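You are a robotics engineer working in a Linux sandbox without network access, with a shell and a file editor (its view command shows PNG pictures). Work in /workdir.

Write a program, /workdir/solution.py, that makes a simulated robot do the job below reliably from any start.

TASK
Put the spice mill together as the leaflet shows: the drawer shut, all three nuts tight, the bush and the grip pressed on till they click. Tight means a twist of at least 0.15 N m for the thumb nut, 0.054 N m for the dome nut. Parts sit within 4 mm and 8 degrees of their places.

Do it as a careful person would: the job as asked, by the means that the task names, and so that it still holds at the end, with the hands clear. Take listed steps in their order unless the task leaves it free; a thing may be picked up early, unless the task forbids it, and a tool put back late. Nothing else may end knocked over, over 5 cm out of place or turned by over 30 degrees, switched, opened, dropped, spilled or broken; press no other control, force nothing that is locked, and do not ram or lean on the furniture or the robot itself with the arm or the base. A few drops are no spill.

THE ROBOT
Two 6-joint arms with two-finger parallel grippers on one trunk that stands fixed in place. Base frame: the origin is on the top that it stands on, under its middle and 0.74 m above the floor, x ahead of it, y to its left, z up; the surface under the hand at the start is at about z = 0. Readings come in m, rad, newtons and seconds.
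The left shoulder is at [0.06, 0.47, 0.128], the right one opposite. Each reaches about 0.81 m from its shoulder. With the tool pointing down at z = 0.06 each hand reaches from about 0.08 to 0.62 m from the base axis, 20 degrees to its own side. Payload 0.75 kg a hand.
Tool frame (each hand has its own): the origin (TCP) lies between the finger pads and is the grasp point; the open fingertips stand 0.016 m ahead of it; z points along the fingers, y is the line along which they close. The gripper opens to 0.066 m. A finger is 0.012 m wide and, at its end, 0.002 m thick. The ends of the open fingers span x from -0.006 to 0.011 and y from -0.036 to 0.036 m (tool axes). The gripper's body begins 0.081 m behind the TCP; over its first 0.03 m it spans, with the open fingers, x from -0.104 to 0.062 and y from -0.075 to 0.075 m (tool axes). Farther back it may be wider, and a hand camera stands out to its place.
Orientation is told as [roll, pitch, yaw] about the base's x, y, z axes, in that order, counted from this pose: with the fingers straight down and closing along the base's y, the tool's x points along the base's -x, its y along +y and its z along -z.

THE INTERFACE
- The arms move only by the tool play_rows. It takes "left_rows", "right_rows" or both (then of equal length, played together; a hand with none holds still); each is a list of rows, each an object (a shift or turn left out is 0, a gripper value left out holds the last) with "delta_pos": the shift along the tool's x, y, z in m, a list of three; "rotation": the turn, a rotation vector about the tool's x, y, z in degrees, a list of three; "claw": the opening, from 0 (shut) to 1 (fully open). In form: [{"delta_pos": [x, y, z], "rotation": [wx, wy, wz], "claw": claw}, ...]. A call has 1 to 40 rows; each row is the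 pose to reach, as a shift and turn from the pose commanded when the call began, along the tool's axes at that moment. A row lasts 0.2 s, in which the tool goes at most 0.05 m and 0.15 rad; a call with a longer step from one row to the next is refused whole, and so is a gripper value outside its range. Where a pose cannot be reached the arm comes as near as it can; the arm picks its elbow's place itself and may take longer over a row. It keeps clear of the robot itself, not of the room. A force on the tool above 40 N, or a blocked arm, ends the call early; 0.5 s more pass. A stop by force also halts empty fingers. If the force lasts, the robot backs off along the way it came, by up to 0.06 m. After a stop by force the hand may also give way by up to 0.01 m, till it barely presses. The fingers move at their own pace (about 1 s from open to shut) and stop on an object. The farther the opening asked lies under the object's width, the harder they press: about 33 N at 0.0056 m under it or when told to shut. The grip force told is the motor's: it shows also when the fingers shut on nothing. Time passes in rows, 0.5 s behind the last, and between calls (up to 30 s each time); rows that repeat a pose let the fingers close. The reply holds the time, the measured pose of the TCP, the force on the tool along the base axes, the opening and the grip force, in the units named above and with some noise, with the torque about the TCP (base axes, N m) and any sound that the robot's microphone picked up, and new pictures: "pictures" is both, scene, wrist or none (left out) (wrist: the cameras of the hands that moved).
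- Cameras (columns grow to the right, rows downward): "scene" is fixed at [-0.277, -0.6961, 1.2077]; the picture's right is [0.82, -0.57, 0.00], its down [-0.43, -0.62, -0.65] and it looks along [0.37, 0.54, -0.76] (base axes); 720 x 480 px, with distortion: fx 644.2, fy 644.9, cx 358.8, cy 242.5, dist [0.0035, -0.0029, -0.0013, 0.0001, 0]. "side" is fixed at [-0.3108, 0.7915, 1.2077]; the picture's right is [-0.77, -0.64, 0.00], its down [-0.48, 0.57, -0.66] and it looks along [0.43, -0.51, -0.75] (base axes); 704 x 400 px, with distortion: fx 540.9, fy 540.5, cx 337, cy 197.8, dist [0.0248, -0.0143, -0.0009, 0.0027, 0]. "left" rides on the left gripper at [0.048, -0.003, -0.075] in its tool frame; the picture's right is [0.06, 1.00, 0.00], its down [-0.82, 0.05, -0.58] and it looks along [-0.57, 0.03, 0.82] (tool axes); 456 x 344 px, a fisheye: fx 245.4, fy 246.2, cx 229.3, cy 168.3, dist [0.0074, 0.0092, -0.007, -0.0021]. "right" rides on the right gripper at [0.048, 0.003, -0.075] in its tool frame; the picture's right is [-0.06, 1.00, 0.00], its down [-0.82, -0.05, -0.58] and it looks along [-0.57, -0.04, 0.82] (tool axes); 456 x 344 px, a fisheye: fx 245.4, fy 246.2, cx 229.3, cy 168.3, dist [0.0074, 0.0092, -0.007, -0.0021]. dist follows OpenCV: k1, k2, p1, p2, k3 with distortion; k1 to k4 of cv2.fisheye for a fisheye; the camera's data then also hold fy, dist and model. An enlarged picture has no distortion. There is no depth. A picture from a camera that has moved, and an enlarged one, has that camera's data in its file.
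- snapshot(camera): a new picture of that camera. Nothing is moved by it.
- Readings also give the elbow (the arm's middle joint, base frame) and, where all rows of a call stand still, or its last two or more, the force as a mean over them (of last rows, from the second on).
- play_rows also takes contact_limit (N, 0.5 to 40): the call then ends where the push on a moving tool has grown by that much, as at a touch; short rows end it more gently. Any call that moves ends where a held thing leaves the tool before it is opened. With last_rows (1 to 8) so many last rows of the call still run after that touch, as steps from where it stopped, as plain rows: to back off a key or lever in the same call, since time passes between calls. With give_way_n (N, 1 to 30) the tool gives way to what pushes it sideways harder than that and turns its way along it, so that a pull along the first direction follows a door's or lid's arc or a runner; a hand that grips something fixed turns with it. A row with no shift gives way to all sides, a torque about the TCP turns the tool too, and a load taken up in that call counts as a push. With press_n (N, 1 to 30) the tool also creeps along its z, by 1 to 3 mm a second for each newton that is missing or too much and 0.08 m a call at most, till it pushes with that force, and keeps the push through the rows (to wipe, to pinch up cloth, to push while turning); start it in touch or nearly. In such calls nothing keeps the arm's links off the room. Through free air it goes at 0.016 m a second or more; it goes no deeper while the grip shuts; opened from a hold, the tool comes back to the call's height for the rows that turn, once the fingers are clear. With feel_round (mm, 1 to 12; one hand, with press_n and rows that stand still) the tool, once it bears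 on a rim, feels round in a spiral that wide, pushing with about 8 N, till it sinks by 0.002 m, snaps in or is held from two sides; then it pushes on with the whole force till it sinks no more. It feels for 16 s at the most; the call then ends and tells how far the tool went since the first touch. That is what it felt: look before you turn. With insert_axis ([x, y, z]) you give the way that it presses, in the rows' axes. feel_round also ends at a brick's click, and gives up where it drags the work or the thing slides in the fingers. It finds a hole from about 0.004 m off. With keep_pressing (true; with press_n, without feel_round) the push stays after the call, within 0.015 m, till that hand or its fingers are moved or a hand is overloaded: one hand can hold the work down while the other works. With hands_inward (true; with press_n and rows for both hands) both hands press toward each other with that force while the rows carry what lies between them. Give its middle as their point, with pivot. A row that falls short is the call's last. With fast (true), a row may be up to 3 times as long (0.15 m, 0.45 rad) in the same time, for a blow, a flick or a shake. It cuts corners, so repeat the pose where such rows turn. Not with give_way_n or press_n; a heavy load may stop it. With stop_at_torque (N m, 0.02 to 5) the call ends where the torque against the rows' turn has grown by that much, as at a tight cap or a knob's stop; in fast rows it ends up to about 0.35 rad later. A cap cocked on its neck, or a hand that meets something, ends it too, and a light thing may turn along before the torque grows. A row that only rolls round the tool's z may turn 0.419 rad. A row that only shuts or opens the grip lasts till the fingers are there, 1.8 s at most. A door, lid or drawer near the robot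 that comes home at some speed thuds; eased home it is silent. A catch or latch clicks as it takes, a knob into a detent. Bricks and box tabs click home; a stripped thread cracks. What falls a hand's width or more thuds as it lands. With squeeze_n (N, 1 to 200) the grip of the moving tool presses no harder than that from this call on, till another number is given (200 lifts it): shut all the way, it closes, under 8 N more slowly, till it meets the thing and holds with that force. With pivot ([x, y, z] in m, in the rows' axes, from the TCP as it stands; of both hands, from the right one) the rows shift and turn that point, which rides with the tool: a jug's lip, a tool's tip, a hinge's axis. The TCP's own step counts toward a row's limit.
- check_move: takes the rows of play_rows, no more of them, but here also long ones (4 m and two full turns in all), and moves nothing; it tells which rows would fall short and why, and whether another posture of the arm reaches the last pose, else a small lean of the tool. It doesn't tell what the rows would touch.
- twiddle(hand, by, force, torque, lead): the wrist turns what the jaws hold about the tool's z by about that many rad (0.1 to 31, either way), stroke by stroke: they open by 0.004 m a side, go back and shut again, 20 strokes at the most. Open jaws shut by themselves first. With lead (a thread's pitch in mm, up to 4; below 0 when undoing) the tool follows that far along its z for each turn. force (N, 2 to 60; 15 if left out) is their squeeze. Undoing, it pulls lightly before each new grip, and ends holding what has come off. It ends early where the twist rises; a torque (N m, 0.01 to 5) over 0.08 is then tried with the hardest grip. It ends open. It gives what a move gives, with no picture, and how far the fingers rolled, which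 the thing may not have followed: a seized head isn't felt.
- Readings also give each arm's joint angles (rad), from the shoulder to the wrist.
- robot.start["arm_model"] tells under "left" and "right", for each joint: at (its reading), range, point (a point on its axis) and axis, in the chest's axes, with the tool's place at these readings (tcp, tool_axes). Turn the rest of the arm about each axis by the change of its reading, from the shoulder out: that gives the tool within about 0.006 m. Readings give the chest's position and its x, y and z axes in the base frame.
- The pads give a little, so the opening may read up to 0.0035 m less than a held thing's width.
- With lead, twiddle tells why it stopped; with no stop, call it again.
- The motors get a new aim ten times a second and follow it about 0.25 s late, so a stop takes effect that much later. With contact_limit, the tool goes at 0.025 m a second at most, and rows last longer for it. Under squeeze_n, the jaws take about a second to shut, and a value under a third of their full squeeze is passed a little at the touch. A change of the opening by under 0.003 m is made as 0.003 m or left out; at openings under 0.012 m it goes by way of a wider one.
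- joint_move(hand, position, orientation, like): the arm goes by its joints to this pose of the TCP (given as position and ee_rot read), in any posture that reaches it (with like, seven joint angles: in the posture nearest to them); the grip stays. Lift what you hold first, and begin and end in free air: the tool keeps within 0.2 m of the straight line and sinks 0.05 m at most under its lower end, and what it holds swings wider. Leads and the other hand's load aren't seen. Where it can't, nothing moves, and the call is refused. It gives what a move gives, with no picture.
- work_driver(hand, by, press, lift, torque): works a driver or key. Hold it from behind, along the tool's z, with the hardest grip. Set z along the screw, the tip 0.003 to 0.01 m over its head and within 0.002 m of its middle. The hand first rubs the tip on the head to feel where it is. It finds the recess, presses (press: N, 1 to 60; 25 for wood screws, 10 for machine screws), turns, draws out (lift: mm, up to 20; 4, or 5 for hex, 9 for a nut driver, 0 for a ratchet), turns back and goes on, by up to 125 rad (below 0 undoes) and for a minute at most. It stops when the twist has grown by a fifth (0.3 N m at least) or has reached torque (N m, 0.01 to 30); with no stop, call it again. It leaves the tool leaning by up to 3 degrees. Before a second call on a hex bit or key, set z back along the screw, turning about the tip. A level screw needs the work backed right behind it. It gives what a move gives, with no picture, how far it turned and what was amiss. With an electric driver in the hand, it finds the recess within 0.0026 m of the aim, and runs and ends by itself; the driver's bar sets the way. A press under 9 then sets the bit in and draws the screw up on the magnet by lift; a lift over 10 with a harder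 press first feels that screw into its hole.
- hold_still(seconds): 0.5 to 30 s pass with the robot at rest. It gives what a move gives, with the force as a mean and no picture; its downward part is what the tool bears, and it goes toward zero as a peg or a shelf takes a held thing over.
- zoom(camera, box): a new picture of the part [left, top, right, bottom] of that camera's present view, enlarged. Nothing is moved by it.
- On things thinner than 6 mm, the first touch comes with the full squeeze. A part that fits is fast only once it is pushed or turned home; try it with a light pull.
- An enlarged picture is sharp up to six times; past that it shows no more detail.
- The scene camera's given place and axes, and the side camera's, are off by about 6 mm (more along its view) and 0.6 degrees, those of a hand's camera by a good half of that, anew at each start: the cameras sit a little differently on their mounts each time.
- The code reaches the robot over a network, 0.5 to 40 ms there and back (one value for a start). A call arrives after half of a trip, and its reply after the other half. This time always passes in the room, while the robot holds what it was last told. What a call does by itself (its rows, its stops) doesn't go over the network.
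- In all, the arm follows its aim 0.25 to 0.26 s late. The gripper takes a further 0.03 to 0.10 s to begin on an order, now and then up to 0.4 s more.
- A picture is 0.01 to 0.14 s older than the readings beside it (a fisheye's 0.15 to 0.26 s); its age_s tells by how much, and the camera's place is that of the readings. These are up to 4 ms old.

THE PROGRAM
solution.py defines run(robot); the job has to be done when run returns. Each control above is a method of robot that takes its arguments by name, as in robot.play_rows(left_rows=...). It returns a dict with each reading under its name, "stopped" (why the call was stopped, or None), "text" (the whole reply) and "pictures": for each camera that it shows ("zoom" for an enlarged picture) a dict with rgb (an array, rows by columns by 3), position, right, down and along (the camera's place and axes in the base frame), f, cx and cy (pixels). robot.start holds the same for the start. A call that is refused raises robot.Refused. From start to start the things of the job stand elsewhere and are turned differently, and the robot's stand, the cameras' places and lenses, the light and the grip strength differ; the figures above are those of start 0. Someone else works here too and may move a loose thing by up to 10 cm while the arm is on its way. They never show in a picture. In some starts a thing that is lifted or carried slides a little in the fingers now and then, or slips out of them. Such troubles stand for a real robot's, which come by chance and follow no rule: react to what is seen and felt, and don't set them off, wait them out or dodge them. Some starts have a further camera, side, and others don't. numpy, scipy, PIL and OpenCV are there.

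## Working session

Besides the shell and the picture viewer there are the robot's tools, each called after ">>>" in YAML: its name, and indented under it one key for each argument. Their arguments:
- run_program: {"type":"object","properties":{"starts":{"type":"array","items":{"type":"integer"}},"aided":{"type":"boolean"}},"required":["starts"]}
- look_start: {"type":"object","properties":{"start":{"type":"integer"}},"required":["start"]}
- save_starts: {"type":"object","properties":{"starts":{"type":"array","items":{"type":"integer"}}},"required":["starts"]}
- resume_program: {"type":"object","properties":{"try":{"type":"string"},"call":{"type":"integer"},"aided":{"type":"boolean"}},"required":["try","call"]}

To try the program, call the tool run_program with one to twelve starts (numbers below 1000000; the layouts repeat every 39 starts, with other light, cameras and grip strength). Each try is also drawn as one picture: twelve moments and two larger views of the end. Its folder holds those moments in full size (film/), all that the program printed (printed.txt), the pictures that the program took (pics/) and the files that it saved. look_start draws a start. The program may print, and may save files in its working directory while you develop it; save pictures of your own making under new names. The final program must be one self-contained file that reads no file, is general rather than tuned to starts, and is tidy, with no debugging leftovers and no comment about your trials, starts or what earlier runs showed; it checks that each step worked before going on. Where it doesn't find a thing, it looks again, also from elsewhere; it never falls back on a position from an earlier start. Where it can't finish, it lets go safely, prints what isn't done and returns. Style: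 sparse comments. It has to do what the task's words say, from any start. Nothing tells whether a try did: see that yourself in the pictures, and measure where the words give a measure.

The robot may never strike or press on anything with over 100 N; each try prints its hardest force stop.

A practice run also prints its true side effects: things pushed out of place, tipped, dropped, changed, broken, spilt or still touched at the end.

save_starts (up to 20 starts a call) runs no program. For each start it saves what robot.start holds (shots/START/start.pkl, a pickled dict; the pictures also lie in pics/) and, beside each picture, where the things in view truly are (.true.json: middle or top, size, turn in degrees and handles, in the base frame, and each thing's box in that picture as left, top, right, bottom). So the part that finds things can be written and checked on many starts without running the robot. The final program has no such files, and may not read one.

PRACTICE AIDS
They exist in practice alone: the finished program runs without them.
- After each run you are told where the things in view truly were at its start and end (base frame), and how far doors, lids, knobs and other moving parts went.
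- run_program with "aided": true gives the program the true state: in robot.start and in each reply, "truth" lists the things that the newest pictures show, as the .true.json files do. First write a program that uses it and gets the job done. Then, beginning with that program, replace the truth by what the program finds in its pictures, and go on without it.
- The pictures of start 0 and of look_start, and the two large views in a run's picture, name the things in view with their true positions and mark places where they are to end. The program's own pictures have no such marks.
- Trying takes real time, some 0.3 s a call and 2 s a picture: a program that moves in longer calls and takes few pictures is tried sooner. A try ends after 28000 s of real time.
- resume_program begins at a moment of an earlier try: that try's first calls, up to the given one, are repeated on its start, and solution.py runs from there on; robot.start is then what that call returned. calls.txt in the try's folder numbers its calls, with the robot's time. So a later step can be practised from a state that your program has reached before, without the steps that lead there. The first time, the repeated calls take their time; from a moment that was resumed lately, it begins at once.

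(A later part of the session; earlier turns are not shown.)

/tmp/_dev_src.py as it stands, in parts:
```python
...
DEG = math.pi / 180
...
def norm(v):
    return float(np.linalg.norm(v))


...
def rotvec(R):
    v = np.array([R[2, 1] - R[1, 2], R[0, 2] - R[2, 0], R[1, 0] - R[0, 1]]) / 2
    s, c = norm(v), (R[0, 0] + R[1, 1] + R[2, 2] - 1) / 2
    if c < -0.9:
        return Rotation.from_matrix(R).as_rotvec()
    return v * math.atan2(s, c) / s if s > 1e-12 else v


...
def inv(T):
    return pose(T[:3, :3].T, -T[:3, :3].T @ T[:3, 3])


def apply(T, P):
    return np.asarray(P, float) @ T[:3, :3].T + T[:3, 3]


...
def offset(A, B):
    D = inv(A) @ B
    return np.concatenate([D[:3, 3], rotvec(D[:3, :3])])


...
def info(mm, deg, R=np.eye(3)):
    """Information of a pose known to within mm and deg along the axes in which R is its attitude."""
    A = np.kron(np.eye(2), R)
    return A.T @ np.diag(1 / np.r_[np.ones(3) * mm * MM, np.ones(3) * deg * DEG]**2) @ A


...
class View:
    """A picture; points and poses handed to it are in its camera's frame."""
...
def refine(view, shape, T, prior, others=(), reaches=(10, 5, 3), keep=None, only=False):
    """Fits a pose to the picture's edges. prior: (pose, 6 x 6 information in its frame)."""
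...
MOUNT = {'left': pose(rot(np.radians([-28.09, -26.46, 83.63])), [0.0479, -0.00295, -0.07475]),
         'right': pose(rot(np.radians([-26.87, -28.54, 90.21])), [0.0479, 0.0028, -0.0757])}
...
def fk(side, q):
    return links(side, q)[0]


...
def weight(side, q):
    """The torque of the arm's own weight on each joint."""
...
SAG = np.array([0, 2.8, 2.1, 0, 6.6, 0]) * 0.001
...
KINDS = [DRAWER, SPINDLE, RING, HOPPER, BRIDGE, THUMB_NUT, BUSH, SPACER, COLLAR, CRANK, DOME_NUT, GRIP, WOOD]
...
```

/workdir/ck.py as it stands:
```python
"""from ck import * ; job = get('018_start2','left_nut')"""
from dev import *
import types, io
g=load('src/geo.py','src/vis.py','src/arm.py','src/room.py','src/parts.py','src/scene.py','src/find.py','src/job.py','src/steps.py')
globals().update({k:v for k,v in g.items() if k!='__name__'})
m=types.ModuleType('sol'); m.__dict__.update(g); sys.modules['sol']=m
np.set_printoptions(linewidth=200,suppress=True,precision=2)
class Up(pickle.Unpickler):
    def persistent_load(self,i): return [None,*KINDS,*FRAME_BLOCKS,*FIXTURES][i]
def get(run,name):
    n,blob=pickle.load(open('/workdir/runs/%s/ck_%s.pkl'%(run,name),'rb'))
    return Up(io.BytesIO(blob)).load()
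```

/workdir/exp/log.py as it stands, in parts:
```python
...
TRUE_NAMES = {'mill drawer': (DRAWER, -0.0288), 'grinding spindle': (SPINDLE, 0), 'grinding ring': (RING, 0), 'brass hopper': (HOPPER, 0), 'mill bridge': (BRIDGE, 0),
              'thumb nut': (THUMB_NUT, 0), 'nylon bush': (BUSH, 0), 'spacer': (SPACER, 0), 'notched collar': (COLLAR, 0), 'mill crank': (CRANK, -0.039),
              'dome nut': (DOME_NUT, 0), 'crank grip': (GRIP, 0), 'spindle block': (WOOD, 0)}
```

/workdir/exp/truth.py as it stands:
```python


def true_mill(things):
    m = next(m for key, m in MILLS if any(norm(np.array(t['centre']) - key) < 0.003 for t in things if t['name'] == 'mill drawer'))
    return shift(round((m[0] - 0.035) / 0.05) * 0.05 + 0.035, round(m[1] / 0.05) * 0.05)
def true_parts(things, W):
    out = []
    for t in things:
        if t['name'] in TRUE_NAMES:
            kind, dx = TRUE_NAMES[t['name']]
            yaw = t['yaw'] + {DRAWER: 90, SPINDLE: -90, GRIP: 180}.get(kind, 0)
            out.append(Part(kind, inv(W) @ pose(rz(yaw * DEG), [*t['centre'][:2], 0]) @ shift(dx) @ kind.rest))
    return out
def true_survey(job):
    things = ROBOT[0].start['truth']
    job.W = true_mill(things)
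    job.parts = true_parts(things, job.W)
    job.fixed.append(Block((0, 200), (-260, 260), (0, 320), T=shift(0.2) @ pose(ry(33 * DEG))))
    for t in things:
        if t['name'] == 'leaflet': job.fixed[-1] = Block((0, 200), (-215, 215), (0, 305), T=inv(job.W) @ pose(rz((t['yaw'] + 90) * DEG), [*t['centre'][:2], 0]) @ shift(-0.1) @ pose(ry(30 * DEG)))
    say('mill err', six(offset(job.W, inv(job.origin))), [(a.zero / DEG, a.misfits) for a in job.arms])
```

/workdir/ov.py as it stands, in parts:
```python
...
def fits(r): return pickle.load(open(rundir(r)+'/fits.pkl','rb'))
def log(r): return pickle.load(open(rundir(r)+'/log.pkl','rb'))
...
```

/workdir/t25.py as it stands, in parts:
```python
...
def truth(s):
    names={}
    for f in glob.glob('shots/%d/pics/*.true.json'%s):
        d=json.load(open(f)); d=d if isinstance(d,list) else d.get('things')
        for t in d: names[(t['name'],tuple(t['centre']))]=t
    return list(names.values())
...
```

View /workdir/v/a.png

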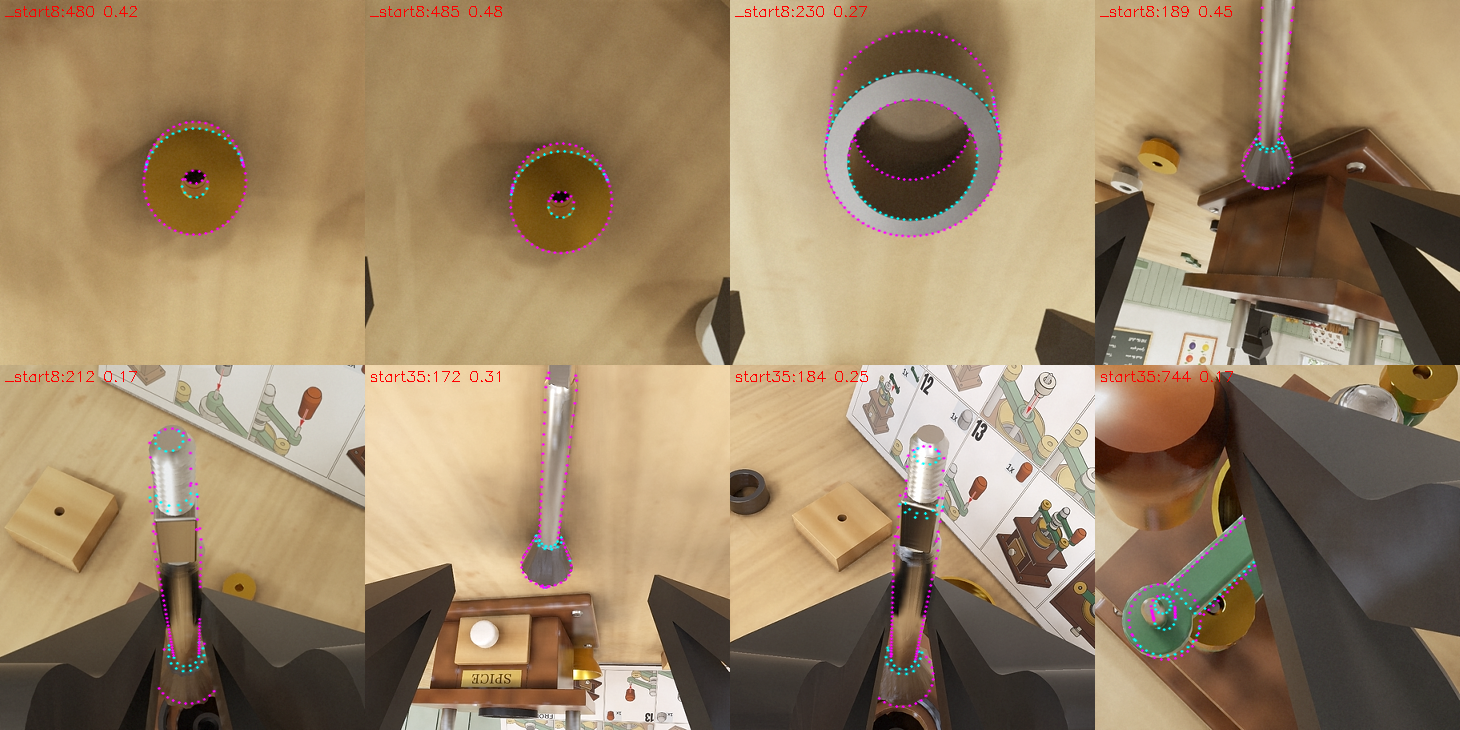

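```bash
cd /workdir && cat > t41.py <<'E'
from ov import *
r=sys.argv[1]
L=log(r); F=fits(r)
moves=[e for e in L if e['tag']=='move']
print([e['text'] for e in L if e['tag']=='call' and e['name']=='zoom'][50])
out=[]
for n in sorted({k[0] for k in F}):
    pic=next(f for k,f in F.items() if k[0]==n)[0]
    told=View(pic).told
    best=None
    for side in ('left','right'):
        m=[e for e in moves if e['side']==side and e['n']<n]
        if not m: continue
        C=fk(side,m[-1]['read'])@MOUNT[side]
        d=offset(C,told)
        if best is None or norm(d[:3])<norm(best[0][:3]): best=d,side,n-m[-1]['n']
    out.append((n,best))
for side in ('left','right'):
    D=np.array([b[0] for n,b in out if b[1]==side]); med=np.median(D,0); print(side,med[:3]*1000,np.degrees(med[3:]))
    for n,b in out:
        if b[1]==side:
            d=b[0]-med
            if norm(d[:3])>0.0007 or norm(d[3:])>0.004: print(n,b[2],d[:3]*1000,np.degrees(d[3:]))
E
python3 t41.py 029_start8 | head -70
```

```text
5.09 times; it has an f, cx and cy of its own
left [0.03 0.16 0.14] [-0.05 -0.07  0.09]
55 7 [-0.36 -0.63 -0.16] [ 0.18 -0.08  0.08]
56 8 [-0.36 -0.69 -0.08] [ 0.19 -0.08  0.08]
57 9 [-0.32 -0.8  -0.16] [ 0.2  -0.09  0.08]
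58 10 [-0.37 -0.87 -0.21] [ 0.21 -0.1   0.09]
59 11 [-0.37 -0.93 -0.13] [ 0.21 -0.1   0.09]
60 12 [-0.59 -1.17 -0.18] [ 0.2  -0.09  0.08]
61 13 [-0.59 -1.17 -0.18] [ 0.2  -0.09  0.08]
101 2 [-0.57 -0.59 -0.42] [-0.02 -0.02  0.02]
107 5 [ 0.7   0.32 -0.03] [-0.07  0.09  0.  ]
108 6 [ 0.69  0.46 -0.05] [-0.1   0.1  -0.01]
112 3 [ 0.67 -0.33 -0.11] [ 0.07  0.02 -0.01]
113 4 [ 0.63 -0.47 -0.08] [ 0.08  0.01 -0.  ]
281 1 [ 0.11 -0.46 -0.66] [ 0.18  0.03 -0.04]
301 1 [-0.37 -0.62 -0.13] [ 0.09 -0.   -0.09]
337 1 [-0.53 -0.67  0.19] [ 0.08 -0.03 -0.08]
346 1 [-0.46 -0.52  0.38] [ 0.06  0.05 -0.05]
358 1 [-0.54 -0.63  0.14] [ 0.08 -0.03 -0.07]
737 1 [-0.05  0.04  0.71] [-0.   -0.04 -0.03]
899 1 [ 0.11 -0.53 -0.63] [0.14 0.01 0.  ]
right [-0.26 -0.86  0.03] [-0.04 -0.08  0.07]
36 1 [0.02 0.47 0.54] [ 0.   -0.01 -0.11]
67 4 [ 0.29  0.76 -0.52] [-0.2  -0.01 -0.05]
68 5 [ 0.38  0.86 -0.58] [-0.23 -0.01 -0.05]
69 6 [ 0.32  0.99 -0.6 ] [-0.26 -0.02 -0.05]
70 7 [ 0.41  1.03 -0.58] [-0.27 -0.02 -0.06]
71 8 [ 0.36  1.16 -0.61] [-0.29 -0.01 -0.06]
72 9 [ 0.31  1.29 -0.63] [-0.32 -0.02 -0.06]
73 10 [ 0.4   1.33 -0.61] [-0.33 -0.01 -0.07]
121 2 [ 0.63 -0.08  0.3 ] [0.08 0.02 0.08]
212 1 [ 0.76 -1.26 -0.27] [ 0.12  0.06 -0.04]
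213 2 [ 0.84 -1.29 -0.58] [ 0.14  0.05 -0.03]
227 1 [ 0.84 -1.26 -0.26] [0.03 0.12 0.02]
563 5 [-0.24 -0.64 -0.39] [0.04 0.   0.04]
902 1 [0.47 0.69 0.54] [0.11 0.04 0.02]
913 1 [ 0.66 -0.58 -0.19] [0.03 0.15 0.  ]
914 2 [ 1.15 -0.46  0.3 ] [ 0.02  0.1  -0.  ]
931 1 [ 0.81 -0.61 -0.  ] [0.02 0.16 0.07]
```

```bash
cd /workdir && cat > t42.py <<'E'
from ov import *
import ck
r='029_start8'
L=log(r); F=fits(r); job=ck.get(r,'6'); arm=job.arms[0]
moves=[e for e in L if e['tag']=='move' and e['side']=='left']
print(arm.zero/DEG, offset(job.origin,arm.base)[:3]*1000, offset(job.origin,arm.base)[3:]/DEG)
for m in moves:
    if 474<=m['n']<=500: print(m['n'],m['read']/DEG,(m['sent']-m['read'])/DEG,m['T'][:3,3]*1000,m['f'])
for n in (480,485):
    f=[f for k,f in F.items() if k[0]==n and len(f[1])==1 and abs(f[1][0].pr.max()-0.014)<1e-4][0]
    m=[e for e in moves if e['n']<n][-1]; C=m['T']@arm.mount
    v=View(f[0])
    T,_,s=refine(v,f[1],f[2],(f[2],info(20,np.array([1,1,1]))),f[3],(4,3))
    print(n,(C@f[2])[:3,3]*1000,(C@T)[:3,3]*1000,s,C[:3,3]*1000,[t['centre'] for t in f[0]['truth'] if t['name']=='thumb nut'], f[0].get('age_s'))
E
python3 t42.py
```

```text
[ 0.   -0.05 -0.03  0.41  1.84  0.72] [2.35 0.73 1.88] [-0.21  0.25  0.35]
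474 [ 46.09   6.97  98.6   15.09  59.07 -50.55] [ 0.23  1.23  2.27  0.72 -3.97 -1.35] [ -0.34  26.93 150.44] [-0.7  2.   9.6]
475 [ 46.08   6.93  96.82  14.81  61.7  -49.97] [ 0.1  -0.38  1.68  0.41 -2.81 -0.74] [ -1.    27.35 159.01] [ 5.9 -7.5 -5.7]
476 [ 46.03   6.86  96.76  14.81  62.31 -50.03] [ 0.15 -0.31  1.74  0.4  -3.42 -0.68] [ -2.13  28.75 159.46] [ 2.6 -1.7 -1. ]
477 [ 46.14   5.15  80.9   13.43  79.65 -45.35] [ 0.08 -1.42  2.66 -0.03 -3.77 -0.67] [ -3.99  30.11 253.29] [ 0.6  0.1 -1.3]
479 [40.95 35.1  62.35 -0.88 80.15 40.34] [-0.02  1.06  1.24 -0.02 -3.25  0.19] [127.1   31.31 100.31] [0.2 0.1 1.4]
481 [41.01 35.08 61.24 -0.88 83.03 40.38] [-0.08 -0.68  1.02 -0.02 -3.01  0.12] [122.61  34.45 106.31] [-1.5  0.7 -2.1]
482 [ 41.06  42.96  13.8   -1.14 122.72  39.91] [ 0.19 -6.08 10.33  0.02 -5.51  0.05] [107.43  48.91 271.4 ] [-1.9  1.  -0.3]
484 [40.94 35.76 65.75 -0.39 77.   70.01] [ 0.47 -2.54  1.55 -0.18 -1.48  0.63] [122.7   32.71  76.83] [ 5.5 -3.7  0.3]
486 [41.18 37.04 71.04 -0.75 70.43 70.4 ] [ 0.31 -0.87  1.38 -0.17 -1.42  0.17] [118.83  34.59  38.52] [ 0.7 -0.5  0.7]
487 [41.32 37.04 72.1  -0.74 69.69 70.56] [ 0.29 -0.99  0.87 -0.19 -1.11  0.15] [115.83  35.48  33.26] [ 0.7 -1.7  0.1]
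488 [41.38 37.04 71.95 -0.75 70.05 70.61] [ 0.25 -0.9   0.58 -0.17 -1.11  0.12] [115.12  35.4   34.08] [ 3.1 -1.3  2. ]
489 [41.41 37.04 71.28 -0.75 70.73 70.62] [ 0.21 -0.7   0.7  -0.18 -1.45  0.08] [115.75  34.51  37.39] [-0.4  1.1  0.9]
490 [41.44 38.21 71.74 -0.74 68.55 70.77] [ 0.12 -0.53  1.22 -0.2  -1.59 -0.08] [117.92  32.09  24.53] [ 1.2 -0.2  1.2]
491 [41.44 38.31 72.87 -0.76 67.63 70.79] [ 0.04 -0.72  0.98 -0.18 -1.47 -0.16] [115.7   34.07  18.16] [ 1.9 -1.2  1.3]
492 [41.44 38.35 72.98 -0.77 67.47 70.78] [-0.02 -0.72  0.74 -0.17 -1.21 -0.22] [115.67  34.18  17.26] [ 0.9 -1.5  0.5]
493 [41.39 38.34 73.01 -0.79 67.65 70.65] [-0.03 -0.7   0.51 -0.14 -1.21 -0.15] [115.37  35.07  17.17] [ 1.4 -1.4  0.9]
494 [41.36 38.28 72.59 -0.81 68.07 70.62] [-0.02 -0.52  0.52 -0.12 -1.34 -0.16] [116.31  34.73  19.76] [0.3 1.  0.7]
495 [41.35 38.29 72.57 -0.79 67.95 70.61] [-0.01 -0.41  0.46 -0.14 -1.26 -0.14] [116.7   34.43  19.75] [ 1.1 -1.   1.5]
496 [41.35 38.3  72.58 -0.81 68.06 70.62] [-0.   -0.37  0.5  -0.12 -1.46 -0.14] [116.4   34.73  19.66] [-1.4  0.7  0.6]
497 [41.39 38.33 72.6  -0.96 67.82 70.68] [-0.04 -0.41  0.49  0.03 -1.23 -0.2 ] [117.02  34.45  19.25] [ 0.4 -1.4  5.1]
498 [41.42 34.86 67.71 -0.76 76.61 70.66] [ 0.12 -2.01 -0.73  0.   -0.41 -0.26] [115.61  34.88  74.9 ] [ 0.2 -0.6 -2.9]
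499 [46.86 12.63 78.78 -1.08 87.62 46.64] [ 0.36 -1.74  0.11 -0.24 -0.44  0.35] [ 22.43  66.12 200.82] [ 3.4 -4.7  0.7]
480 [120.14  32.41  -1.55] [120.06  32.37  -1.19] 0.4492280347378321 [ 78.21  28.39 177.53] [[0.454, 0.132, 0.007], [0.391, -0.08, 0.007]] 0.218
485 [116.47  34.5   -1.82] [117.04  34.96  -4.24] 0.46570733006050596 [ 83.14   6.02 154.84] [[0.454, 0.132, 0.007], [0.391, -0.08, 0.007]] 0.214
```

```bash
cd /workdir && cat > t43.py <<'E'
from ov import *
import ck, re
exec(open('exp/truth.py').read().split('def true_mill')[0])
def collect(r):
    L=log(r); F=fits(r); job=ck.get(r,'2')
    tr=open('runs/%s/trace.txt'%r).read().split('\n')
    moves=[e for e in L if e['tag']=='move']
    out=[]
    for line in tr:
        w=line.split()
        if len(w)<3 or w[1] not in ('sight','frame'): continue
        n=int(w[0]); m=[e for e in moves if e['n']<n][-1]; arm=job.arms[m['side']=='right']
        prev=[e for e in moves if e['n']<n and e['side']==m['side']][-1]['before']
        C=m['T']@arm.mount
        f=[f for k,f in F.items() if k[0]==n][0]; v=View(f[0])
        if w[1]=='frame':
            T,H,s=refine(v,f[1],f[2],(f[2],info(10,3)),f[3],(6,4,3))
            if s<0.35: continue
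            p=np.array([0,0,0.1]); e=apply(C@T,p)-p
            out.append((n,m,'frame',e,offset(np.eye(4),C@T)[3:]/DEG,prev))
        else:
            name=' '.join(x for x in w[2:4] if x.isalpha()); kind=next(k for k in KINDS if k.name==name)
            if not kind.round or kind.rest[2,2]<0.9 or f[4]<0.2: continue
            T,H,s=refine(v,f[1],f[2],(f[2],info(10,np.array([.3,.3,1]))),f[3],(6,4,3))
            P=(C@T)[:3,3]
            c=[apply(inv(job.W),t['centre']) for t in f[0]['truth'] if TRUE_NAMES.get(t['name'],[0])[0] is kind]
            c=min(c,key=lambda c:norm(c-P))*[1,1,0]
            out.append((n,m,name,P-c,c*1000,prev))
    return job,out
if __name__=='__main__':
  for r in sys.argv[1:]:
    job,out=collect(r)
    for a in job.arms: print(r,a.side,a.zero/DEG, a.misfits)
    for n,m,name,e,x,prev in out:
        print(n,m['side'][0],'%-9s'%name,e*1000,x.round(1),'q',(m['read']/DEG).round(),'g',weight(m['side'],m['read'])[[1,2,3,4]])
E
OMP_NUM_THREADS=1 python3 t43.py 029_start8 029_start35 029_start0
```

```text
Traceback (most recent call last):
  File "/workdir/t43.py", line 32, in <module>
    job,out=collect(r)
            ~~~~~~~^^^
  File "/workdir/t43.py", line 26, in collect
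    c=[apply(inv(job.W),t['centre']) for t in f[0]['truth'] if TRUE_NAMES.get(t['name'],[0])[0] is kind]
                                                               ^^^^^^^^^^
NameError: name 'TRUE_NAMES' is not defined
```

```bash
cd /workdir && grep -n TRUE_NAMES exp/*.py | head -3; sed -i "s|^exec(open('exp/truth.py').*|exec(open('exp/log.py').read().split('dump(FITS')[1].split('\\\\n',1)[1] if 'TRUE_NAMES' in open('exp/log.py').read() else open('exp/truth.py').read())|" t43.py; head -5 exp/truth.py | cut -c1-100; OMP_NUM_THREADS=1 python3 t43.py 029_start8 029_start35 029_start0
```

```text
exp/dev.py:60:        if TRUE_NAMES.get(t['name'], [0])[0] is kind and norm(apply(inv(self.W), t['centre']) - near) < 0.08:
exp/log.py:87:TRUE_NAMES = {'mill drawer': (DRAWER, -0.0288), 'grinding spindle': (SPINDLE, 0), 'grinding ring': (RING, 0), 'brass hopper': (HOPPER, 0), 'mill bridge': (BRIDGE, 0),
exp/truth.py:9:        if t['name'] in TRUE_NAMES:


def true_mill(things):
    m = next(m for key, m in MILLS if any(norm(np.array(t['centre']) - key) < 0.003 for t in things 
    return shift(round((m[0] - 0.035) / 0.05) * 0.05 + 0.035, round(m[1] / 0.05) * 0.05)
029_start8 left [ 0.   -0.05 -0.03  0.41  1.84  0.72] [0.46 0.71 0.82 2.44 2.03 0.64]
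029_start8 right [ 0.   -0.1   0.02  2.05  0.64  1.71] [0.68 0.71 0.64 0.77 1.09 0.63]
213 r frame     [-1.51 -0.67 -1.31] [ 0.3 -0.9 -0.1] q [  75.   35.   53.  -38.   57. -128.] g [8.14 3.77 0.34 0.29]
230 l ring      [-0.41 -0.12  0.38] [-129. -113.    0.] q [  65.   38.   64.   22.   86. -117.] g [ 7.79  3.21 -0.3  -0.13]
250 l frame     [-0.61 -0.22 -0.62] [ 0.2  0.1 -0. ] q [53.  6. 83.  3. 65. -8.] g [ 5.55  3.77 -0.04  0.36]
281 l hopper    [-0.94 -0.18 -0.91] [-146.   98.    0.] q [ 70.  23.  88.  -4. 100. -96.] g [ 6.19  2.83 -0.01 -0.36]
302 l frame     [-0.75  0.54 -0.15] [-0.1 -0.1  0. ] q [ 55.  -7.  99.  -8.  55. 102.] g [4.21 3.78 0.13 0.37]
387 l hopper    [-0.04  0.82 -1.14] [ 60. 351.   0.] q [  2.  28.  78.   1. 104.  91.] g [ 6.77  2.92  0.05 -0.35]
397 l frame     [-1.36 -0.04 -0.26] [-0.  -0.1  0.1] q [ 62.  -6.  98. -11.  56. -72.] g [4.41 3.8  0.06 0.38]
451 l frame     [-1.09 -0.21 -0.68] [0.2 0.1 0. ] q [ 48.   9.  76.  13.  80. -43.] g [ 5.67  3.62 -0.19  0.23]
480 l thumb nut [ 1.04  0.39 -1.17] [119.  32.   0.] q [41. 35. 62. -1. 80. 40.] g [7.81 3.45 0.05 0.07]
485 l thumb nut [-1.96  2.99 -4.27] [119.  32.   0.] q [41. 36. 66. -0. 77. 70.] g [7.78 3.38 0.06 0.04]
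501 l frame     [ 0.01 -0.15 -0.27] [-0.1  0.3 -0. ] q [47. 13. 79. -1. 88. 47.] g [5.9  3.46 0.05 0.05]
569 l thumb nut [-0.08  0.   -1.66] [ -31. -160.    0.] q [66. 50. 39. -0. 85. -7.] g [ 8.81  3.52 -0.01  0.12]
583 l frame     [-1.27 -0.24 -0.7 ] [0.6 0.1 0.2] q [58. 37. 41. -1. 98. -3.] g [7.92 3.43 0.01 0.1 ]
646 l bush      [ 0.1  -0.34  0.49] [122. 101.   0.] q [35. 21. 90. -2. 57.  5.] g [6.62 3.37 0.02 0.2 ]
657 l frame     [-0.71 -0.01 -1.1 ] [0.1 0.2 0. ] q [55. 17. 64.  0. 87. -7.] g [ 6.44  3.56 -0.01  0.2 ]
693 l spacer    [ 0.5  -0.3   0.23] [  3. 137.   0.] q [ 41.   2. 119.   0.  48.  -7.] g [ 4.5   3.11 -0.01  0.19]
726 l collar    [-1.24  0.04 -0.63] [ -25. -226.    0.] q [67. 46. 52.  3. 55. -9.] g [ 8.79  3.74 -0.04  0.36]
796 r dome nut  [-0.07  0.71  0.99] [ 175. -156.    0.] q [44. 45. 51. -2. 69. -4.] g [8.63 3.63 0.02 0.24]
821 l dome nut  [-1.42 -0.12 -0.6 ] [-150. -100.    0.] q [  76.   30.   76.   -1.   72. -120.] g [ 7.2   3.27 -0.04 -0.01]
029_start35 left [ 0.   -0.01 -0.05  1.35  0.07 -1.39] [0.69 0.69 0.88 1.66 0.42 0.5 ]
029_start35 right [ 0.    0.04  0.1  -2.25 -1.86  1.76] [0.97 0.81 0.67 0.78 1.29 1.45]
185 l frame     [-1.49 -1.7  -1.93] [ 0.1 -0.5  0. ] q [ 83.  19.  85. -48. 112. -55.] g [ 5.97  2.96  0.45 -0.32]
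201 l ring      [-0.19  0.31  0.26] [ 61. 303.   0.] q [ 26. -13. 138. -29.  63. 115.] g [ 2.55  2.74  0.29 -0.15]
210 l frame     [-0.1   0.27 -0.57] [ 0.1  0.1 -0.1] q [ 63. -11. 103.  -3.  64.   4.] g [3.76 3.75 0.04 0.34]
228 l hopper    [-0.3  -0.96 -0.71] [107.  48.   0.] q [  53.   39.   59.  -14.  111. -112.] g [ 7.65  3.01  0.1  -0.36]
243 l frame     [-0.37  1.12 -0.98] [-0.2 -0.  -0.1] q [ 58. -24. 115.  -0.  57.  89.] g [2.46 3.79 0.06 0.38]
272 l frame     [ 0.17  0.08 -0.63] [ 0.1 -0.  -0. ] q [ 55. -11. 103.  11.  72. -36.] g [ 3.64  3.65 -0.16  0.24]
297 l thumb nut [ 0.32 -0.2  -0.77] [-151. -187.    0.] q [88. 34. 69. -2. 77. 87.] g [7.58 3.32 0.07 0.  ]
307 l frame     [ 0.55 -0.07 -0.41] [ 0.1  0.2 -0. ] q [ 53.  -6. 103.  -1.  84.  54.] g [3.95 3.41 0.06 0.03]
368 r thumb nut [ 0.77  1.06 -0.55] [ 129. -327.    0.] q [43. 18. 95.  3. 68. 39.] g [6.11 3.15 0.01 0.02]
385 l thumb nut [ 0.61 -0.37 -0.76] [-119. -179.    0.] q [84. 32. 72. -1. 76. 85.] g [7.44 3.31 0.07 0.01]
396 l frame     [ 0.24 -0.15 -0.58] [ 0.1  0.1 -0. ] q [63. 14. 77. -1. 89. 65.] g [5.99 3.42 0.07 0.02]
440 l bush      [ 0.68 -0.74  0.04] [ 109. -100.    0.] q [ 54.  28.  79.   5.  65. -35.] g [ 7.21  3.4  -0.08  0.14]
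452 l frame     [ 0.3  -0.29 -0.71] [-0.1  0.1 -0. ] q [62. -1. 88. -1. 83.  2.] g [4.65 3.58 0.02 0.17]
494 l spacer    [ 0.38  0.21 -0.3 ] [  98. -271.    0.] q [66. 45. 55. -4. 50.  6.] g [8.76 3.76 0.04 0.4 ]
522 l collar    [ 0.13 -0.98 -0.06] [ -39. -167.    0.] q [76. 27. 82. -2. 61.  6.] g [7.11 3.4  0.03 0.18]
541 l collar    [ 0.18 -0.94 -0.05] [ -38. -165.    0.] q [75. 26. 83. -1. 61. -1.] g [7.06 3.39 0.01 0.18]
639 r dome nut  [0.22 0.93 0.12] [  55. -456.    0.] q [ 34.  -5. 127.   3.  60.  33.] g [3.56 2.9  0.   0.02]
658 l dome nut  [-0.04 -0.54 -0.11] [-119. -149.    0.] q [84. 27. 82. -1. 71. 85.] g [6.94 3.23 0.07 0.01]
029_start0 left [ 0.    0.03 -0.08 -1.29 -1.67  5.92] [0.62 1.05 1.65 0.75 1.01 1.2 ]
029_start0 right [ 0.    0.01 -0.1   0.24  1.47  0.33] [1.44 0.97 1.09 1.67 1.1  1.98]
99 l ring      [-0.04  0.07  0.44] [-134.   -2.    0.] q [ 82.  38.  65. -21.  89. 111.] g [ 7.73  3.16  0.3  -0.17]
226 l frame     [ 0.65  1.12 -1.38] [0.3 0.2 0.2] q [44. 27. 66. 50. 78. 90.] g [ 7.25  3.51 -0.49  0.05]
249 l ring      [-0.11 -0.22  0.31] [-243. -122.    0.] q [ 85.  34.  72.   4.  51. -11.] g [ 7.88  3.6  -0.04  0.32]
276 r ring      [-0.15 -0.95  0.19] [-342. -119.    0.] q [115.   9. 112. -27.  65. 112.] g [ 5.    2.87  0.29 -0.12]
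288 r frame     [-1.08  0.73 -0.59] [-0.  0.  0.] q [61. 25. 56. -2. 73.  1.] g [7.29 3.72 0.02 0.36]
308 l hopper    [ 0.15 -0.03 -0.51] [-234.  286.    0.] q [ 75.   4. 115.   1.  95.  84.] g [ 4.21  2.6   0.04 -0.39]
316 l frame     [-0.66  0.59 -0.45] [-0.   0.1  0.1] q [ 61.  11.  76.   0.  62. -94.] g [ 6.07  3.76 -0.06  0.35]
355 l frame     [ 0.3  -0.33 -0.23] [0.  0.  0.1] q [ 55.  33.  41.  10.  96. -39.] g [ 7.65  3.44 -0.15  0.17]
```

```bash
cd /workdir && cat > t44.py <<'E'
from ov import *
import matplotlib
E
cat > t44.py <<'E'
from ov import *
def lag(e):
    q=e['read']+e['zero']; load=weight(e['side'],q)
    A=fk(e['side'],e['sent']+e['zero']+SAG*load); B=fk(e['side'],q)
    return (A[:3,3]-B[:3,3])*1000, np.degrees(rotvec(A[:3,:3]@B[:3,:3].T))
r=sys.argv[1]; L=log(r); calls={e['n']:e for e in L if e['tag']=='call'}
last={}
for e in L:
    if e['tag']=='move':
        d,w=lag(e)
        if len(sys.argv)>2:
            if int(sys.argv[2])<=e['n']<=int(sys.argv[3]): print(e['n'],e['side'][0],d,w,e['f'],(e['read']/DEG).round(),e['T'][:3,3]*1000)
        elif norm(d)>11 and norm(e['f'])<6: print(e['n'],e['side'][0],d,w,e['f'],(e['read']/DEG).round())
        t=calls[e['n']]['text']
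        extra=[l for l in t.split('\n') if not any(l.startswith(p) for p in ('t:','left_','right_','chest','heard'))]
        if extra and not e['stopped']: print('   ',e['n'],extra)
E
python3 t44.py 029_start8 | cut -c1-220 | head -70
```

```text
    3 ["left joints allow a turn about the tool's z of: [2.967, -2.967]"]
    5 ["right joints allow a turn about the tool's z of: [2.967, -2.967]"]
    7 ["left joints allow a turn about the tool's z of: [2.967, -2.967]"]
    9 ["right joints allow a turn about the tool's z of: [2.967, -2.967]"]
    10 ["left joints allow a turn about the tool's z of: [2.967, -2.967]"]
    13 ["left joints allow a turn about the tool's z of: [1.745, -4.189]"]
    16 ["left joints allow a turn about the tool's z of: [4.189, -1.92]"]
    19 ["left joints allow a turn about the tool's z of: [2.967, -3.142]"]
    21 ["left joints allow a turn about the tool's z of: [2.967, -2.967]"]
    23 ["left joints allow a turn about the tool's z of: [3.316, -2.618]"]
    25 ["left joints allow a turn about the tool's z of: [2.967, -2.967]"]
    26 ["right joints allow a turn about the tool's z of: [2.967, -2.967]"]
    29 ["right joints allow a turn about the tool's z of: [2.094, -4.014]"]
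    32 ["right joints allow a turn about the tool's z of: [4.014, -1.92]"]
    35 ["right joints allow a turn about the tool's z of: [2.967, -2.967]"]
    37 ["right joints allow a turn about the tool's z of: [3.316, -2.618]"]
    39 ["right joints allow a turn about the tool's z of: [2.967, -3.142]"]
    41 ["right joints allow a turn about the tool's z of: [2.967, -2.967]"]
    42 ["left joints allow a turn about the tool's z of: [2.967, -2.967]"]
    44 ["left joints allow a turn about the tool's z of: [2.967, -2.967]"]
    45 ["right joints allow a turn about the tool's z of: [2.967, -2.967]"]
    47 ["right joints allow a turn about the tool's z of: [2.967, -2.967]"]
    48 ["left joints allow a turn about the tool's z of: [2.967, -2.967]"]
    62 ["left joints allow a turn about the tool's z of: [2.967, -2.967]"]
    63 ["right joints allow a turn about the tool's z of: [2.967, -2.967]"]
    74 ["right joints allow a turn about the tool's z of: [2.967, -2.967]"]
    81 ["right joints allow a turn about the tool's z of: [2.967, -2.967]"]
    89 ["right joints allow a turn about the tool's z of: [2.967, -2.967]"]
    90 ["left joints allow a turn about the tool's z of: [2.967, -2.967]"]
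    99 ["left joints allow a turn about the tool's z of: [2.967, -2.967]"]
    102 ["left joints allow a turn about the tool's z of: [2.967, -2.967]"]
    109 ["left joints allow a turn about the tool's z of: [2.967, -2.967]"]
    114 ["left joints allow a turn about the tool's z of: [2.967, -2.967]"]
    115 ["right joints allow a turn about the tool's z of: [2.967, -2.967]"]
    117 ["right joints allow a turn about the tool's z of: [2.967, -2.967]"]
    119 ["right joints allow a turn about the tool's z of: [2.967, -2.967]"]
    122 ["right joints allow a turn about the tool's z of: [2.967, -2.967]"]
    125 ["right joints allow a turn about the tool's z of: [2.967, -2.967]"]
    126 ["left joints allow a turn about the tool's z of: [1.047, -5.061]"]
    128 ["left joints allow a turn about the tool's z of: [0.873, -5.061]"]
    129 ["left joints allow a turn about the tool's z of: [1.047, -5.061]"]
    130 ["left joints allow a turn about the tool's z of: [0.873, -5.061]"]
    131 ["left joints allow a turn about the tool's z of: [0.873, -5.061]"]
    132 ["left joints allow a turn about the tool's z of: [0.873, -5.061]"]
    133 ["left joints allow a turn about the tool's z of: [0.873, -5.061]"]
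    134 ["left joints allow a turn about the tool's z of: [1.047, -5.061]"]
    135 ["left joints allow a turn about the tool's z of: [4.538, -1.571]"]
    137 ["left joints allow a turn about the tool's z of: [4.538, -1.571]"]
    138 ["left joints allow a turn about the tool's z of: [4.538, -1.571]"]
    139 ["left joints allow a turn about the tool's z of: [4.538, -1.571]"]
    140 ["left joints allow a turn about the tool's z of: [4.538, -1.571]"]
    141 ["left joints allow a turn about the tool's z of: [4.538, -1.571]"]
    142 ["left joints allow a turn about the tool's z of: [4.538, -1.571]"]
    143 ["left joints allow a turn about the tool's z of: [4.538, -1.571]"]
    144 ["left joints allow a turn about the tool's z of: [4.538, -1.571]"]
    145 ["left joints allow a turn about the tool's z of: [4.538, -1.571]"]
    146 ["left joints allow a turn about the tool's z of: [4.538, -1.571]"]
    147 ["left joints allow a turn about the tool's z of: [4.538, -1.571]"]
    148 ["left joints allow a turn about the tool's z of: [4.538, -1.571]"]
    149 ["left joints allow a turn about the tool's z of: [4.363, -1.571]"]
    150 ["left joints allow a turn about the tool's z of: [4.363, -1.571]"]
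    151 ["left joints allow a turn about the tool's z of: [4.363, -1.571]"]
    152 ["left joints allow a turn about the tool's z of: [4.363, -1.571]"]
    153 ["left joints allow a turn about the tool's z of: [4.363, -1.571]"]
    154 ["left joints allow a turn about the tool's z of: [4.363, -1.571]"]
    155 ["left joints allow a turn about the tool's z of: [4.363, -1.745]"]
    156 ["left joints allow a turn about the tool's z of: [4.363, -1.745]"]
    157 ["left joints allow a turn about the tool's z of: [4.363, -1.745]"]
    158 ["left joints allow a turn about the tool's z of: [4.363, -1.745]"]
    159 ["left joints allow a turn about the tool's z of: [4.189, -1.745]"]Traceback (most recent call last):
  File "/workdir/t44.py", line 16, in <module>
    if extra and not e['stopped']: print('   ',e['n'],extra)
                                   ~~~~~^^^^^^^^^^^^^^^^^^^^
BrokenPipeError: [Errno 32] Broken pipe
```

```bash
cd /workdir && sed -i "s/'chest','heard')/'chest','heard','left joints','right joints')/" t44.py && python3 t44.py 029_start8 | cut -c1-200 | awk 'NR<=14 || NR%9==0' | head -50; for r in 029_start35 029_start0; do python3 t44.py $r | wc -l; done
```

```text
191 r [ -0.07  -0.6  -11.34] [-0.43  0.91 -0.26] [-1.5 -0.3  1.9] [  38.   58.   44.   48.   74. -114.]
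192 r [ -0.99  -1.09 -11.24] [-0.4   0.9  -0.32] [-0.6 -0.3  0.8] [  38.   58.   44.   48.   74. -114.]
193 r [ -1.25  -1.08 -13.06] [-0.61  1.02 -0.34] [0.4 0.2 4. ] [  38.   59.   46.   49.   71. -117.]
    209 ['stops so far: 1, the hardest at 44 N']
210 r [-0.13  2.85 15.94] [ 1.26 -0.9  -0.  ] [ 1.1  1.1 -3.6] [  37.   55.   45.   48.   74. -112.]
    210 ['stops so far: 1, the hardest at 44 N']
    211 ['stops so far: 1, the hardest at 44 N']
    214 ['stops so far: 1, the hardest at 44 N']
    215 ['stops so far: 1, the hardest at 44 N']
    216 ['stops so far: 1, the hardest at 44 N']
    217 ['stops so far: 1, the hardest at 44 N']
    218 ['stops so far: 1, the hardest at 44 N']
    219 ['stops so far: 1, the hardest at 44 N']
    220 ['stops so far: 1, the hardest at 44 N']
    224 ['stops so far: 1, the hardest at 44 N']
    234 ['stops so far: 1, the hardest at 44 N']
    243 ['stops so far: 1, the hardest at 44 N']
    254 ['stops so far: 1, the hardest at 44 N']
    263 ['stops so far: 1, the hardest at 44 N']
    272 ['stops so far: 1, the hardest at 44 N']
    283 ['stops so far: 1, the hardest at 44 N']
    292 ['stops so far: 1, the hardest at 44 N']
    304 ['stops so far: 1, the hardest at 44 N']
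    313 ['stops so far: 1, the hardest at 44 N']
    322 ['stops so far: 1, the hardest at 44 N']
    331 ['stops so far: 1, the hardest at 44 N']
    340 ['stops so far: 1, the hardest at 44 N']
    349 ['stops so far: 1, the hardest at 44 N']
359 l [ 4.3  -2.76 10.7 ] [-1.11 -0.78  0.01] [ 0.  -0.4 -4.8] [ 57.  -4. 115.  -7.  37. 106.]
    367 ['stops so far: 1, the hardest at 44 N']
    376 ['stops so far: 1, the hardest at 44 N']
    386 ['stops so far: 1, the hardest at 44 N']
    399 ['stops so far: 1, the hardest at 44 N']
    408 ['stops so far: 1, the hardest at 44 N']
    417 ['stops so far: 1, the hardest at 44 N']
    427 ['stops so far: 1, the hardest at 44 N']
    436 ['stops so far: 1, the hardest at 44 N']
    443 ['stops so far: 1, the hardest at 44 N']
    448 ['stops so far: 1, the hardest at 44 N']
456 l [ -2.47  -2.   -16.52] [-0.93 -0.43 -0.4 ] [ 2.8 -3.4 -0.3] [ 48.   5.  88.  13.  72. -45.]
    460 ['stops so far: 1, the hardest at 44 N']
465 l [ -2.1   -2.52 -26.6 ] [-0.04  0.43 -0.5 ] [-0.1 -0.6  0.2] [ 46.   7.  94.  13.  65. -48.]
    469 ['stops so far: 1, the hardest at 44 N']
    474 ['stops so far: 1, the hardest at 44 N']
    481 ['stops so far: 1, the hardest at 44 N']
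490 l [ -3.63   2.68 -14.26] [ 0.63  0.44 -0.28] [ 1.2 -0.2  1.2] [41. 38. 72. -1. 69. 71.]
    495 ['stops so far: 1, the hardest at 44 N']
    504 ['stops so far: 1, the hardest at 44 N']
    513 ['stops so far: 1, the hardest at 44 N']
    522 ['stops so far: 1, the hardest at 44 N']
522
14
```

```bash
cd /workdir && sed -i "s/'chest','heard',/'chest','heard','stops so',/" t44.py && python3 t44.py 029_start8 | awk '{print $1}' | tr '\n' ' '; echo; python3 t44.py 029_start35 | awk '{print $1}' | tr '\n' ' '; echo; python3 t44.py 029_start0 | awk '{print $1}' | tr '\n' ' '; echo; python3 t44.py 029_start8 428 456 | cut -c1-170;  python3 t44.py 029_start8 475 486 | cut -c1-170
```

```text
191 192 193 210 226 247 318 328 338 347 359 440 440 441 442 443 444 445 446 448 449 453 454 455 456 457 458 459 460 461 462 463 464 465 466 467 468 469 470 471 472 473 476 477 479 481 482 486 490 491 494 495 496 497 570 571 573 576 577 578 581 650 727 730 731 735 765 766 767 768 769 773 774 797 798 799 800 801 802 804 805 806 807 808 822 833 849 924 925 
393 495 496 497 498 499 546 579 592 593 594 595 617 741 
108 110 111 116 160 180 242 246 248 250 252 263 264 267 
428 l [ 0.96 -1.32 -2.72] [ 0.16  0.16 -0.  ] [ 0.6 -1.4  1.4] [ 57.  -4. 116.  -8.  36. -73.] [-29.33  28.12 147.2 ]
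429 l [ 0.69 -0.87 -4.45] [ 0.43  0.31 -0.01] [ 1.2 -0.2  0.6] [ 57.  -3. 117.  -8.  35. -73.] [-29.06  27.82 140.97]
430 l [ 1.09 -1.15 -4.56] [ 0.47  0.33 -0.02] [0.6 0.3 0.2] [ 57.  -3. 117.  -8.  34. -73.] [-29.46  28.15 138.16]
431 l [ 1.18 -1.3  -6.9 ] [ 0.64  0.43 -0.01] [-0.2  0.2  1.2] [ 57.  -3. 118.  -9.  33. -72.] [-29.52  28.42 132.55]
432 l [ 0.11 -0.24 -9.63] [0.96 0.73 0.01] [-2.6  3.5  9.1] [ 57.  -3. 118.  -9.  32. -72.] [-28.38  27.34 132.3 ]
433 l [ 0.28 -0.03 -3.12] [0.19 0.32 0.05] [ 0.9 -0.1  2.6] [ 58.  -3. 118.  -9.  32. -72.] [-28.55  27.25 132.39]
434 l [ 1.56  0.41 -2.54] [ 0.26 -0.12  0.29] [ 0.9 -1.1  0.8] [ 57.  -3. 118.  -8.  32. -73.] [-29.84  26.81 131.82]
435 l [ 3.84 -2.25  7.13] [-0.88 -0.62  0.39] [ 0.2 -0.5 -1.8] [ 58.  -7. 119.  -7.  36. -74.] [-41.26  35.79 150.34]
436 l [ 2.   -1.35  9.03] [-0.84 -0.31 -0.37] [ 0.3 -0.3 -2.4] [ 59. -10. 111.  -7.  47. -74.] [-44.13  36.02 208.15]
438 l [ 1.09 -3.49 -0.35] [-0.25 -0.29  0.01] [ 1.1  2.8 -0.8] [ -68.  -23.  147.   19.   65. -127.] [-152.28  492.82   74.11]
440 l [  2.21  -2.88 -23.5 ] [-0.73 -0.3  -0.02] [1.  0.1 2. ] [ -68.  -20.  149.   19.   60. -129.] [-154.3   491.41   54.13]
    440 ["left hand out of reach, approached as far as the arm can: row 2 (row 2: the arm would meet the robot's body; short by 0.008 m and 0.0 rad)"]
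441 l [  3.14  -4.55 -24.32] [-0.74 -0.32 -0.1 ] [-0.7  0.3  1.9] [ -68.  -18.  150.   20.   57. -130.] [-153.07  493.49   42.48]
442 l [  3.06  -6.27 -23.25] [-0.73 -0.27 -0.29] [-0.9  0.9  1.9] [ -67.  -16.  150.   21.   55. -131.] [-151.76  494.17   35.89]
443 l [  3.77  -4.55 -22.93] [-0.78 -0.29 -0.07] [-0.6  0.3  2.1] [ -67.  -17.  151.   21.   55. -131.] [-152.17  490.96   34.04]
444 l [  3.53  -5.4  -24.31] [-0.75 -0.31 -0.18] [-0.5  0.6  1.6] [ -67.  -14.  152.   22.   51. -132.] [-150.99  492.75   22.18]
445 l [  4.06  -4.53 -25.2 ] [-0.76 -0.24  0.07] [0.  0.2 2.3] [ -67.  -14.  152.   22.   51. -133.] [-151.73  491.37   21.35]
446 l [  3.39  -4.61 -24.75] [-0.71 -0.3  -0.27] [-0.6 -0.7  1.9] [ -67.  -13.  152.   22.   51. -133.] [-150.78  491.89   19.63]
447 l [  3.04  -4.18 -23.88] [-0.5  -0.24 -0.14] [-1.4 -1.3  6.1] [ -67.  -13.  152.   22.   51. -133.] [-150.42  491.46   18.76]
448 l [  5.5   -0.07 -16.53] [ 0.45 -0.65  0.04] [ 0.6  0.5 -3.1] [ -68.  -26.  144.   18.   70. -125.] [-155.55  494.29   93.16]
449 l [  2.49  -0.18 -20.24] [-0.2  -0.12  0.13] [-2.6  2.9 -4.2] [ 48.   9.  76.  13.  80. -43.] [ -0.67   5.63 257.52]
453 l [ -0.82   1.12 -13.74] [-0.96 -0.75 -0.15] [ 3.5 -3.8  0.6] [ 48.   5.  83.  13.  76. -44.] [ -8.16  21.34 238.47]
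454 l [ -2.19  -0.77 -16.63] [-1.05 -0.69 -0.26] [ 3.5 -4.3  0.2] [ 48.   5.  84.  13.  75. -44.] [ -8.3   22.1  233.37]
455 l [ -2.69  -1.01 -17.24] [-0.84 -0.33 -0.3 ] [ 2.2 -3.5  0.6] [ 48.   5.  86.  13.  73. -45.] [ -7.65  21.3  222.84]
456 l [ -2.47  -2.   -16.52] [-0.93 -0.43 -0.4 ] [ 2.8 -3.4 -0.3] [ 48.   5.  88.  13.  72. -45.] [ -8.16  21.77 217.24]
    482 ['left hand out of reach, approached as far as the arm can: row 10 (row 10: joint 5 at its end (1 is at the shoulder); short by 0.017 m and 0.0 rad)']
    440 ["left hand out of reach, approached as far as the arm can: row 2 (row 2: the arm would meet the robot's body; short by 0.008 m and 0.0 rad)"]
475 l [ -0.73  -0.31 -13.69] [-0.19 -0.13  0.02] [ 5.9 -7.5 -5.7] [ 46.   7.  97.  15.  62. -50.] [ -1.    27.35 159.01]
476 l [  0.41  -1.72 -14.12] [-0.49 -0.47  0.17] [ 2.6 -1.7 -1. ] [ 46.   7.  97.  15.  62. -50.] [ -2.13  28.75 159.46]
477 l [  1.39  -1.3  -11.51] [-0.79 -0.95  0.17] [ 0.6  0.1 -1.3] [ 46.   5.  81.  13.  80. -45.] [ -3.99  30.11 253.29]
479 l [  1.95  -1.43 -29.51] [0.49 0.54 0.17] [0.2 0.1 1.4] [41. 35. 62. -1. 80. 40.] [127.1   31.31 100.31]
481 l [  3.73  -2.16 -12.58] [-0.64 -0.77  0.17] [-1.5  0.7 -2.1] [41. 35. 61. -1. 83. 40.] [122.61  34.45 106.31]
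482 l [-2.33 -0.11 -6.06] [ 0.24  0.25 -0.21] [-1.9  1.  -0.3] [ 41.  43.  14.  -1. 123.  40.] [107.43  48.91 271.4 ]
    482 ['left hand out of reach, approached as far as the arm can: row 10 (row 10: joint 5 at its end (1 is at the shoulder); short by 0.017 m and 0.0 rad)']
483 r [-1.19  0.03  0.37] [ 0.09  0.04 -0.13] [ 2.  -1.   0.2] [ -0. -29. 110.  -2.  99.  -2.] [ -72.67 -575.82  269.4 ]
484 l [-4.36 -0.98  1.63] [-0.41 -0.72  0.12] [ 5.5 -3.7  0.3] [41. 36. 66. -0. 77. 70.] [122.7   32.71  76.83]
486 l [ -5.1    1.61 -12.05] [ 0.6   0.44 -0.2 ] [ 0.7 -0.5  0.7] [41. 37. 71. -1. 70. 70.] [118.83  34.59  38.52]
```

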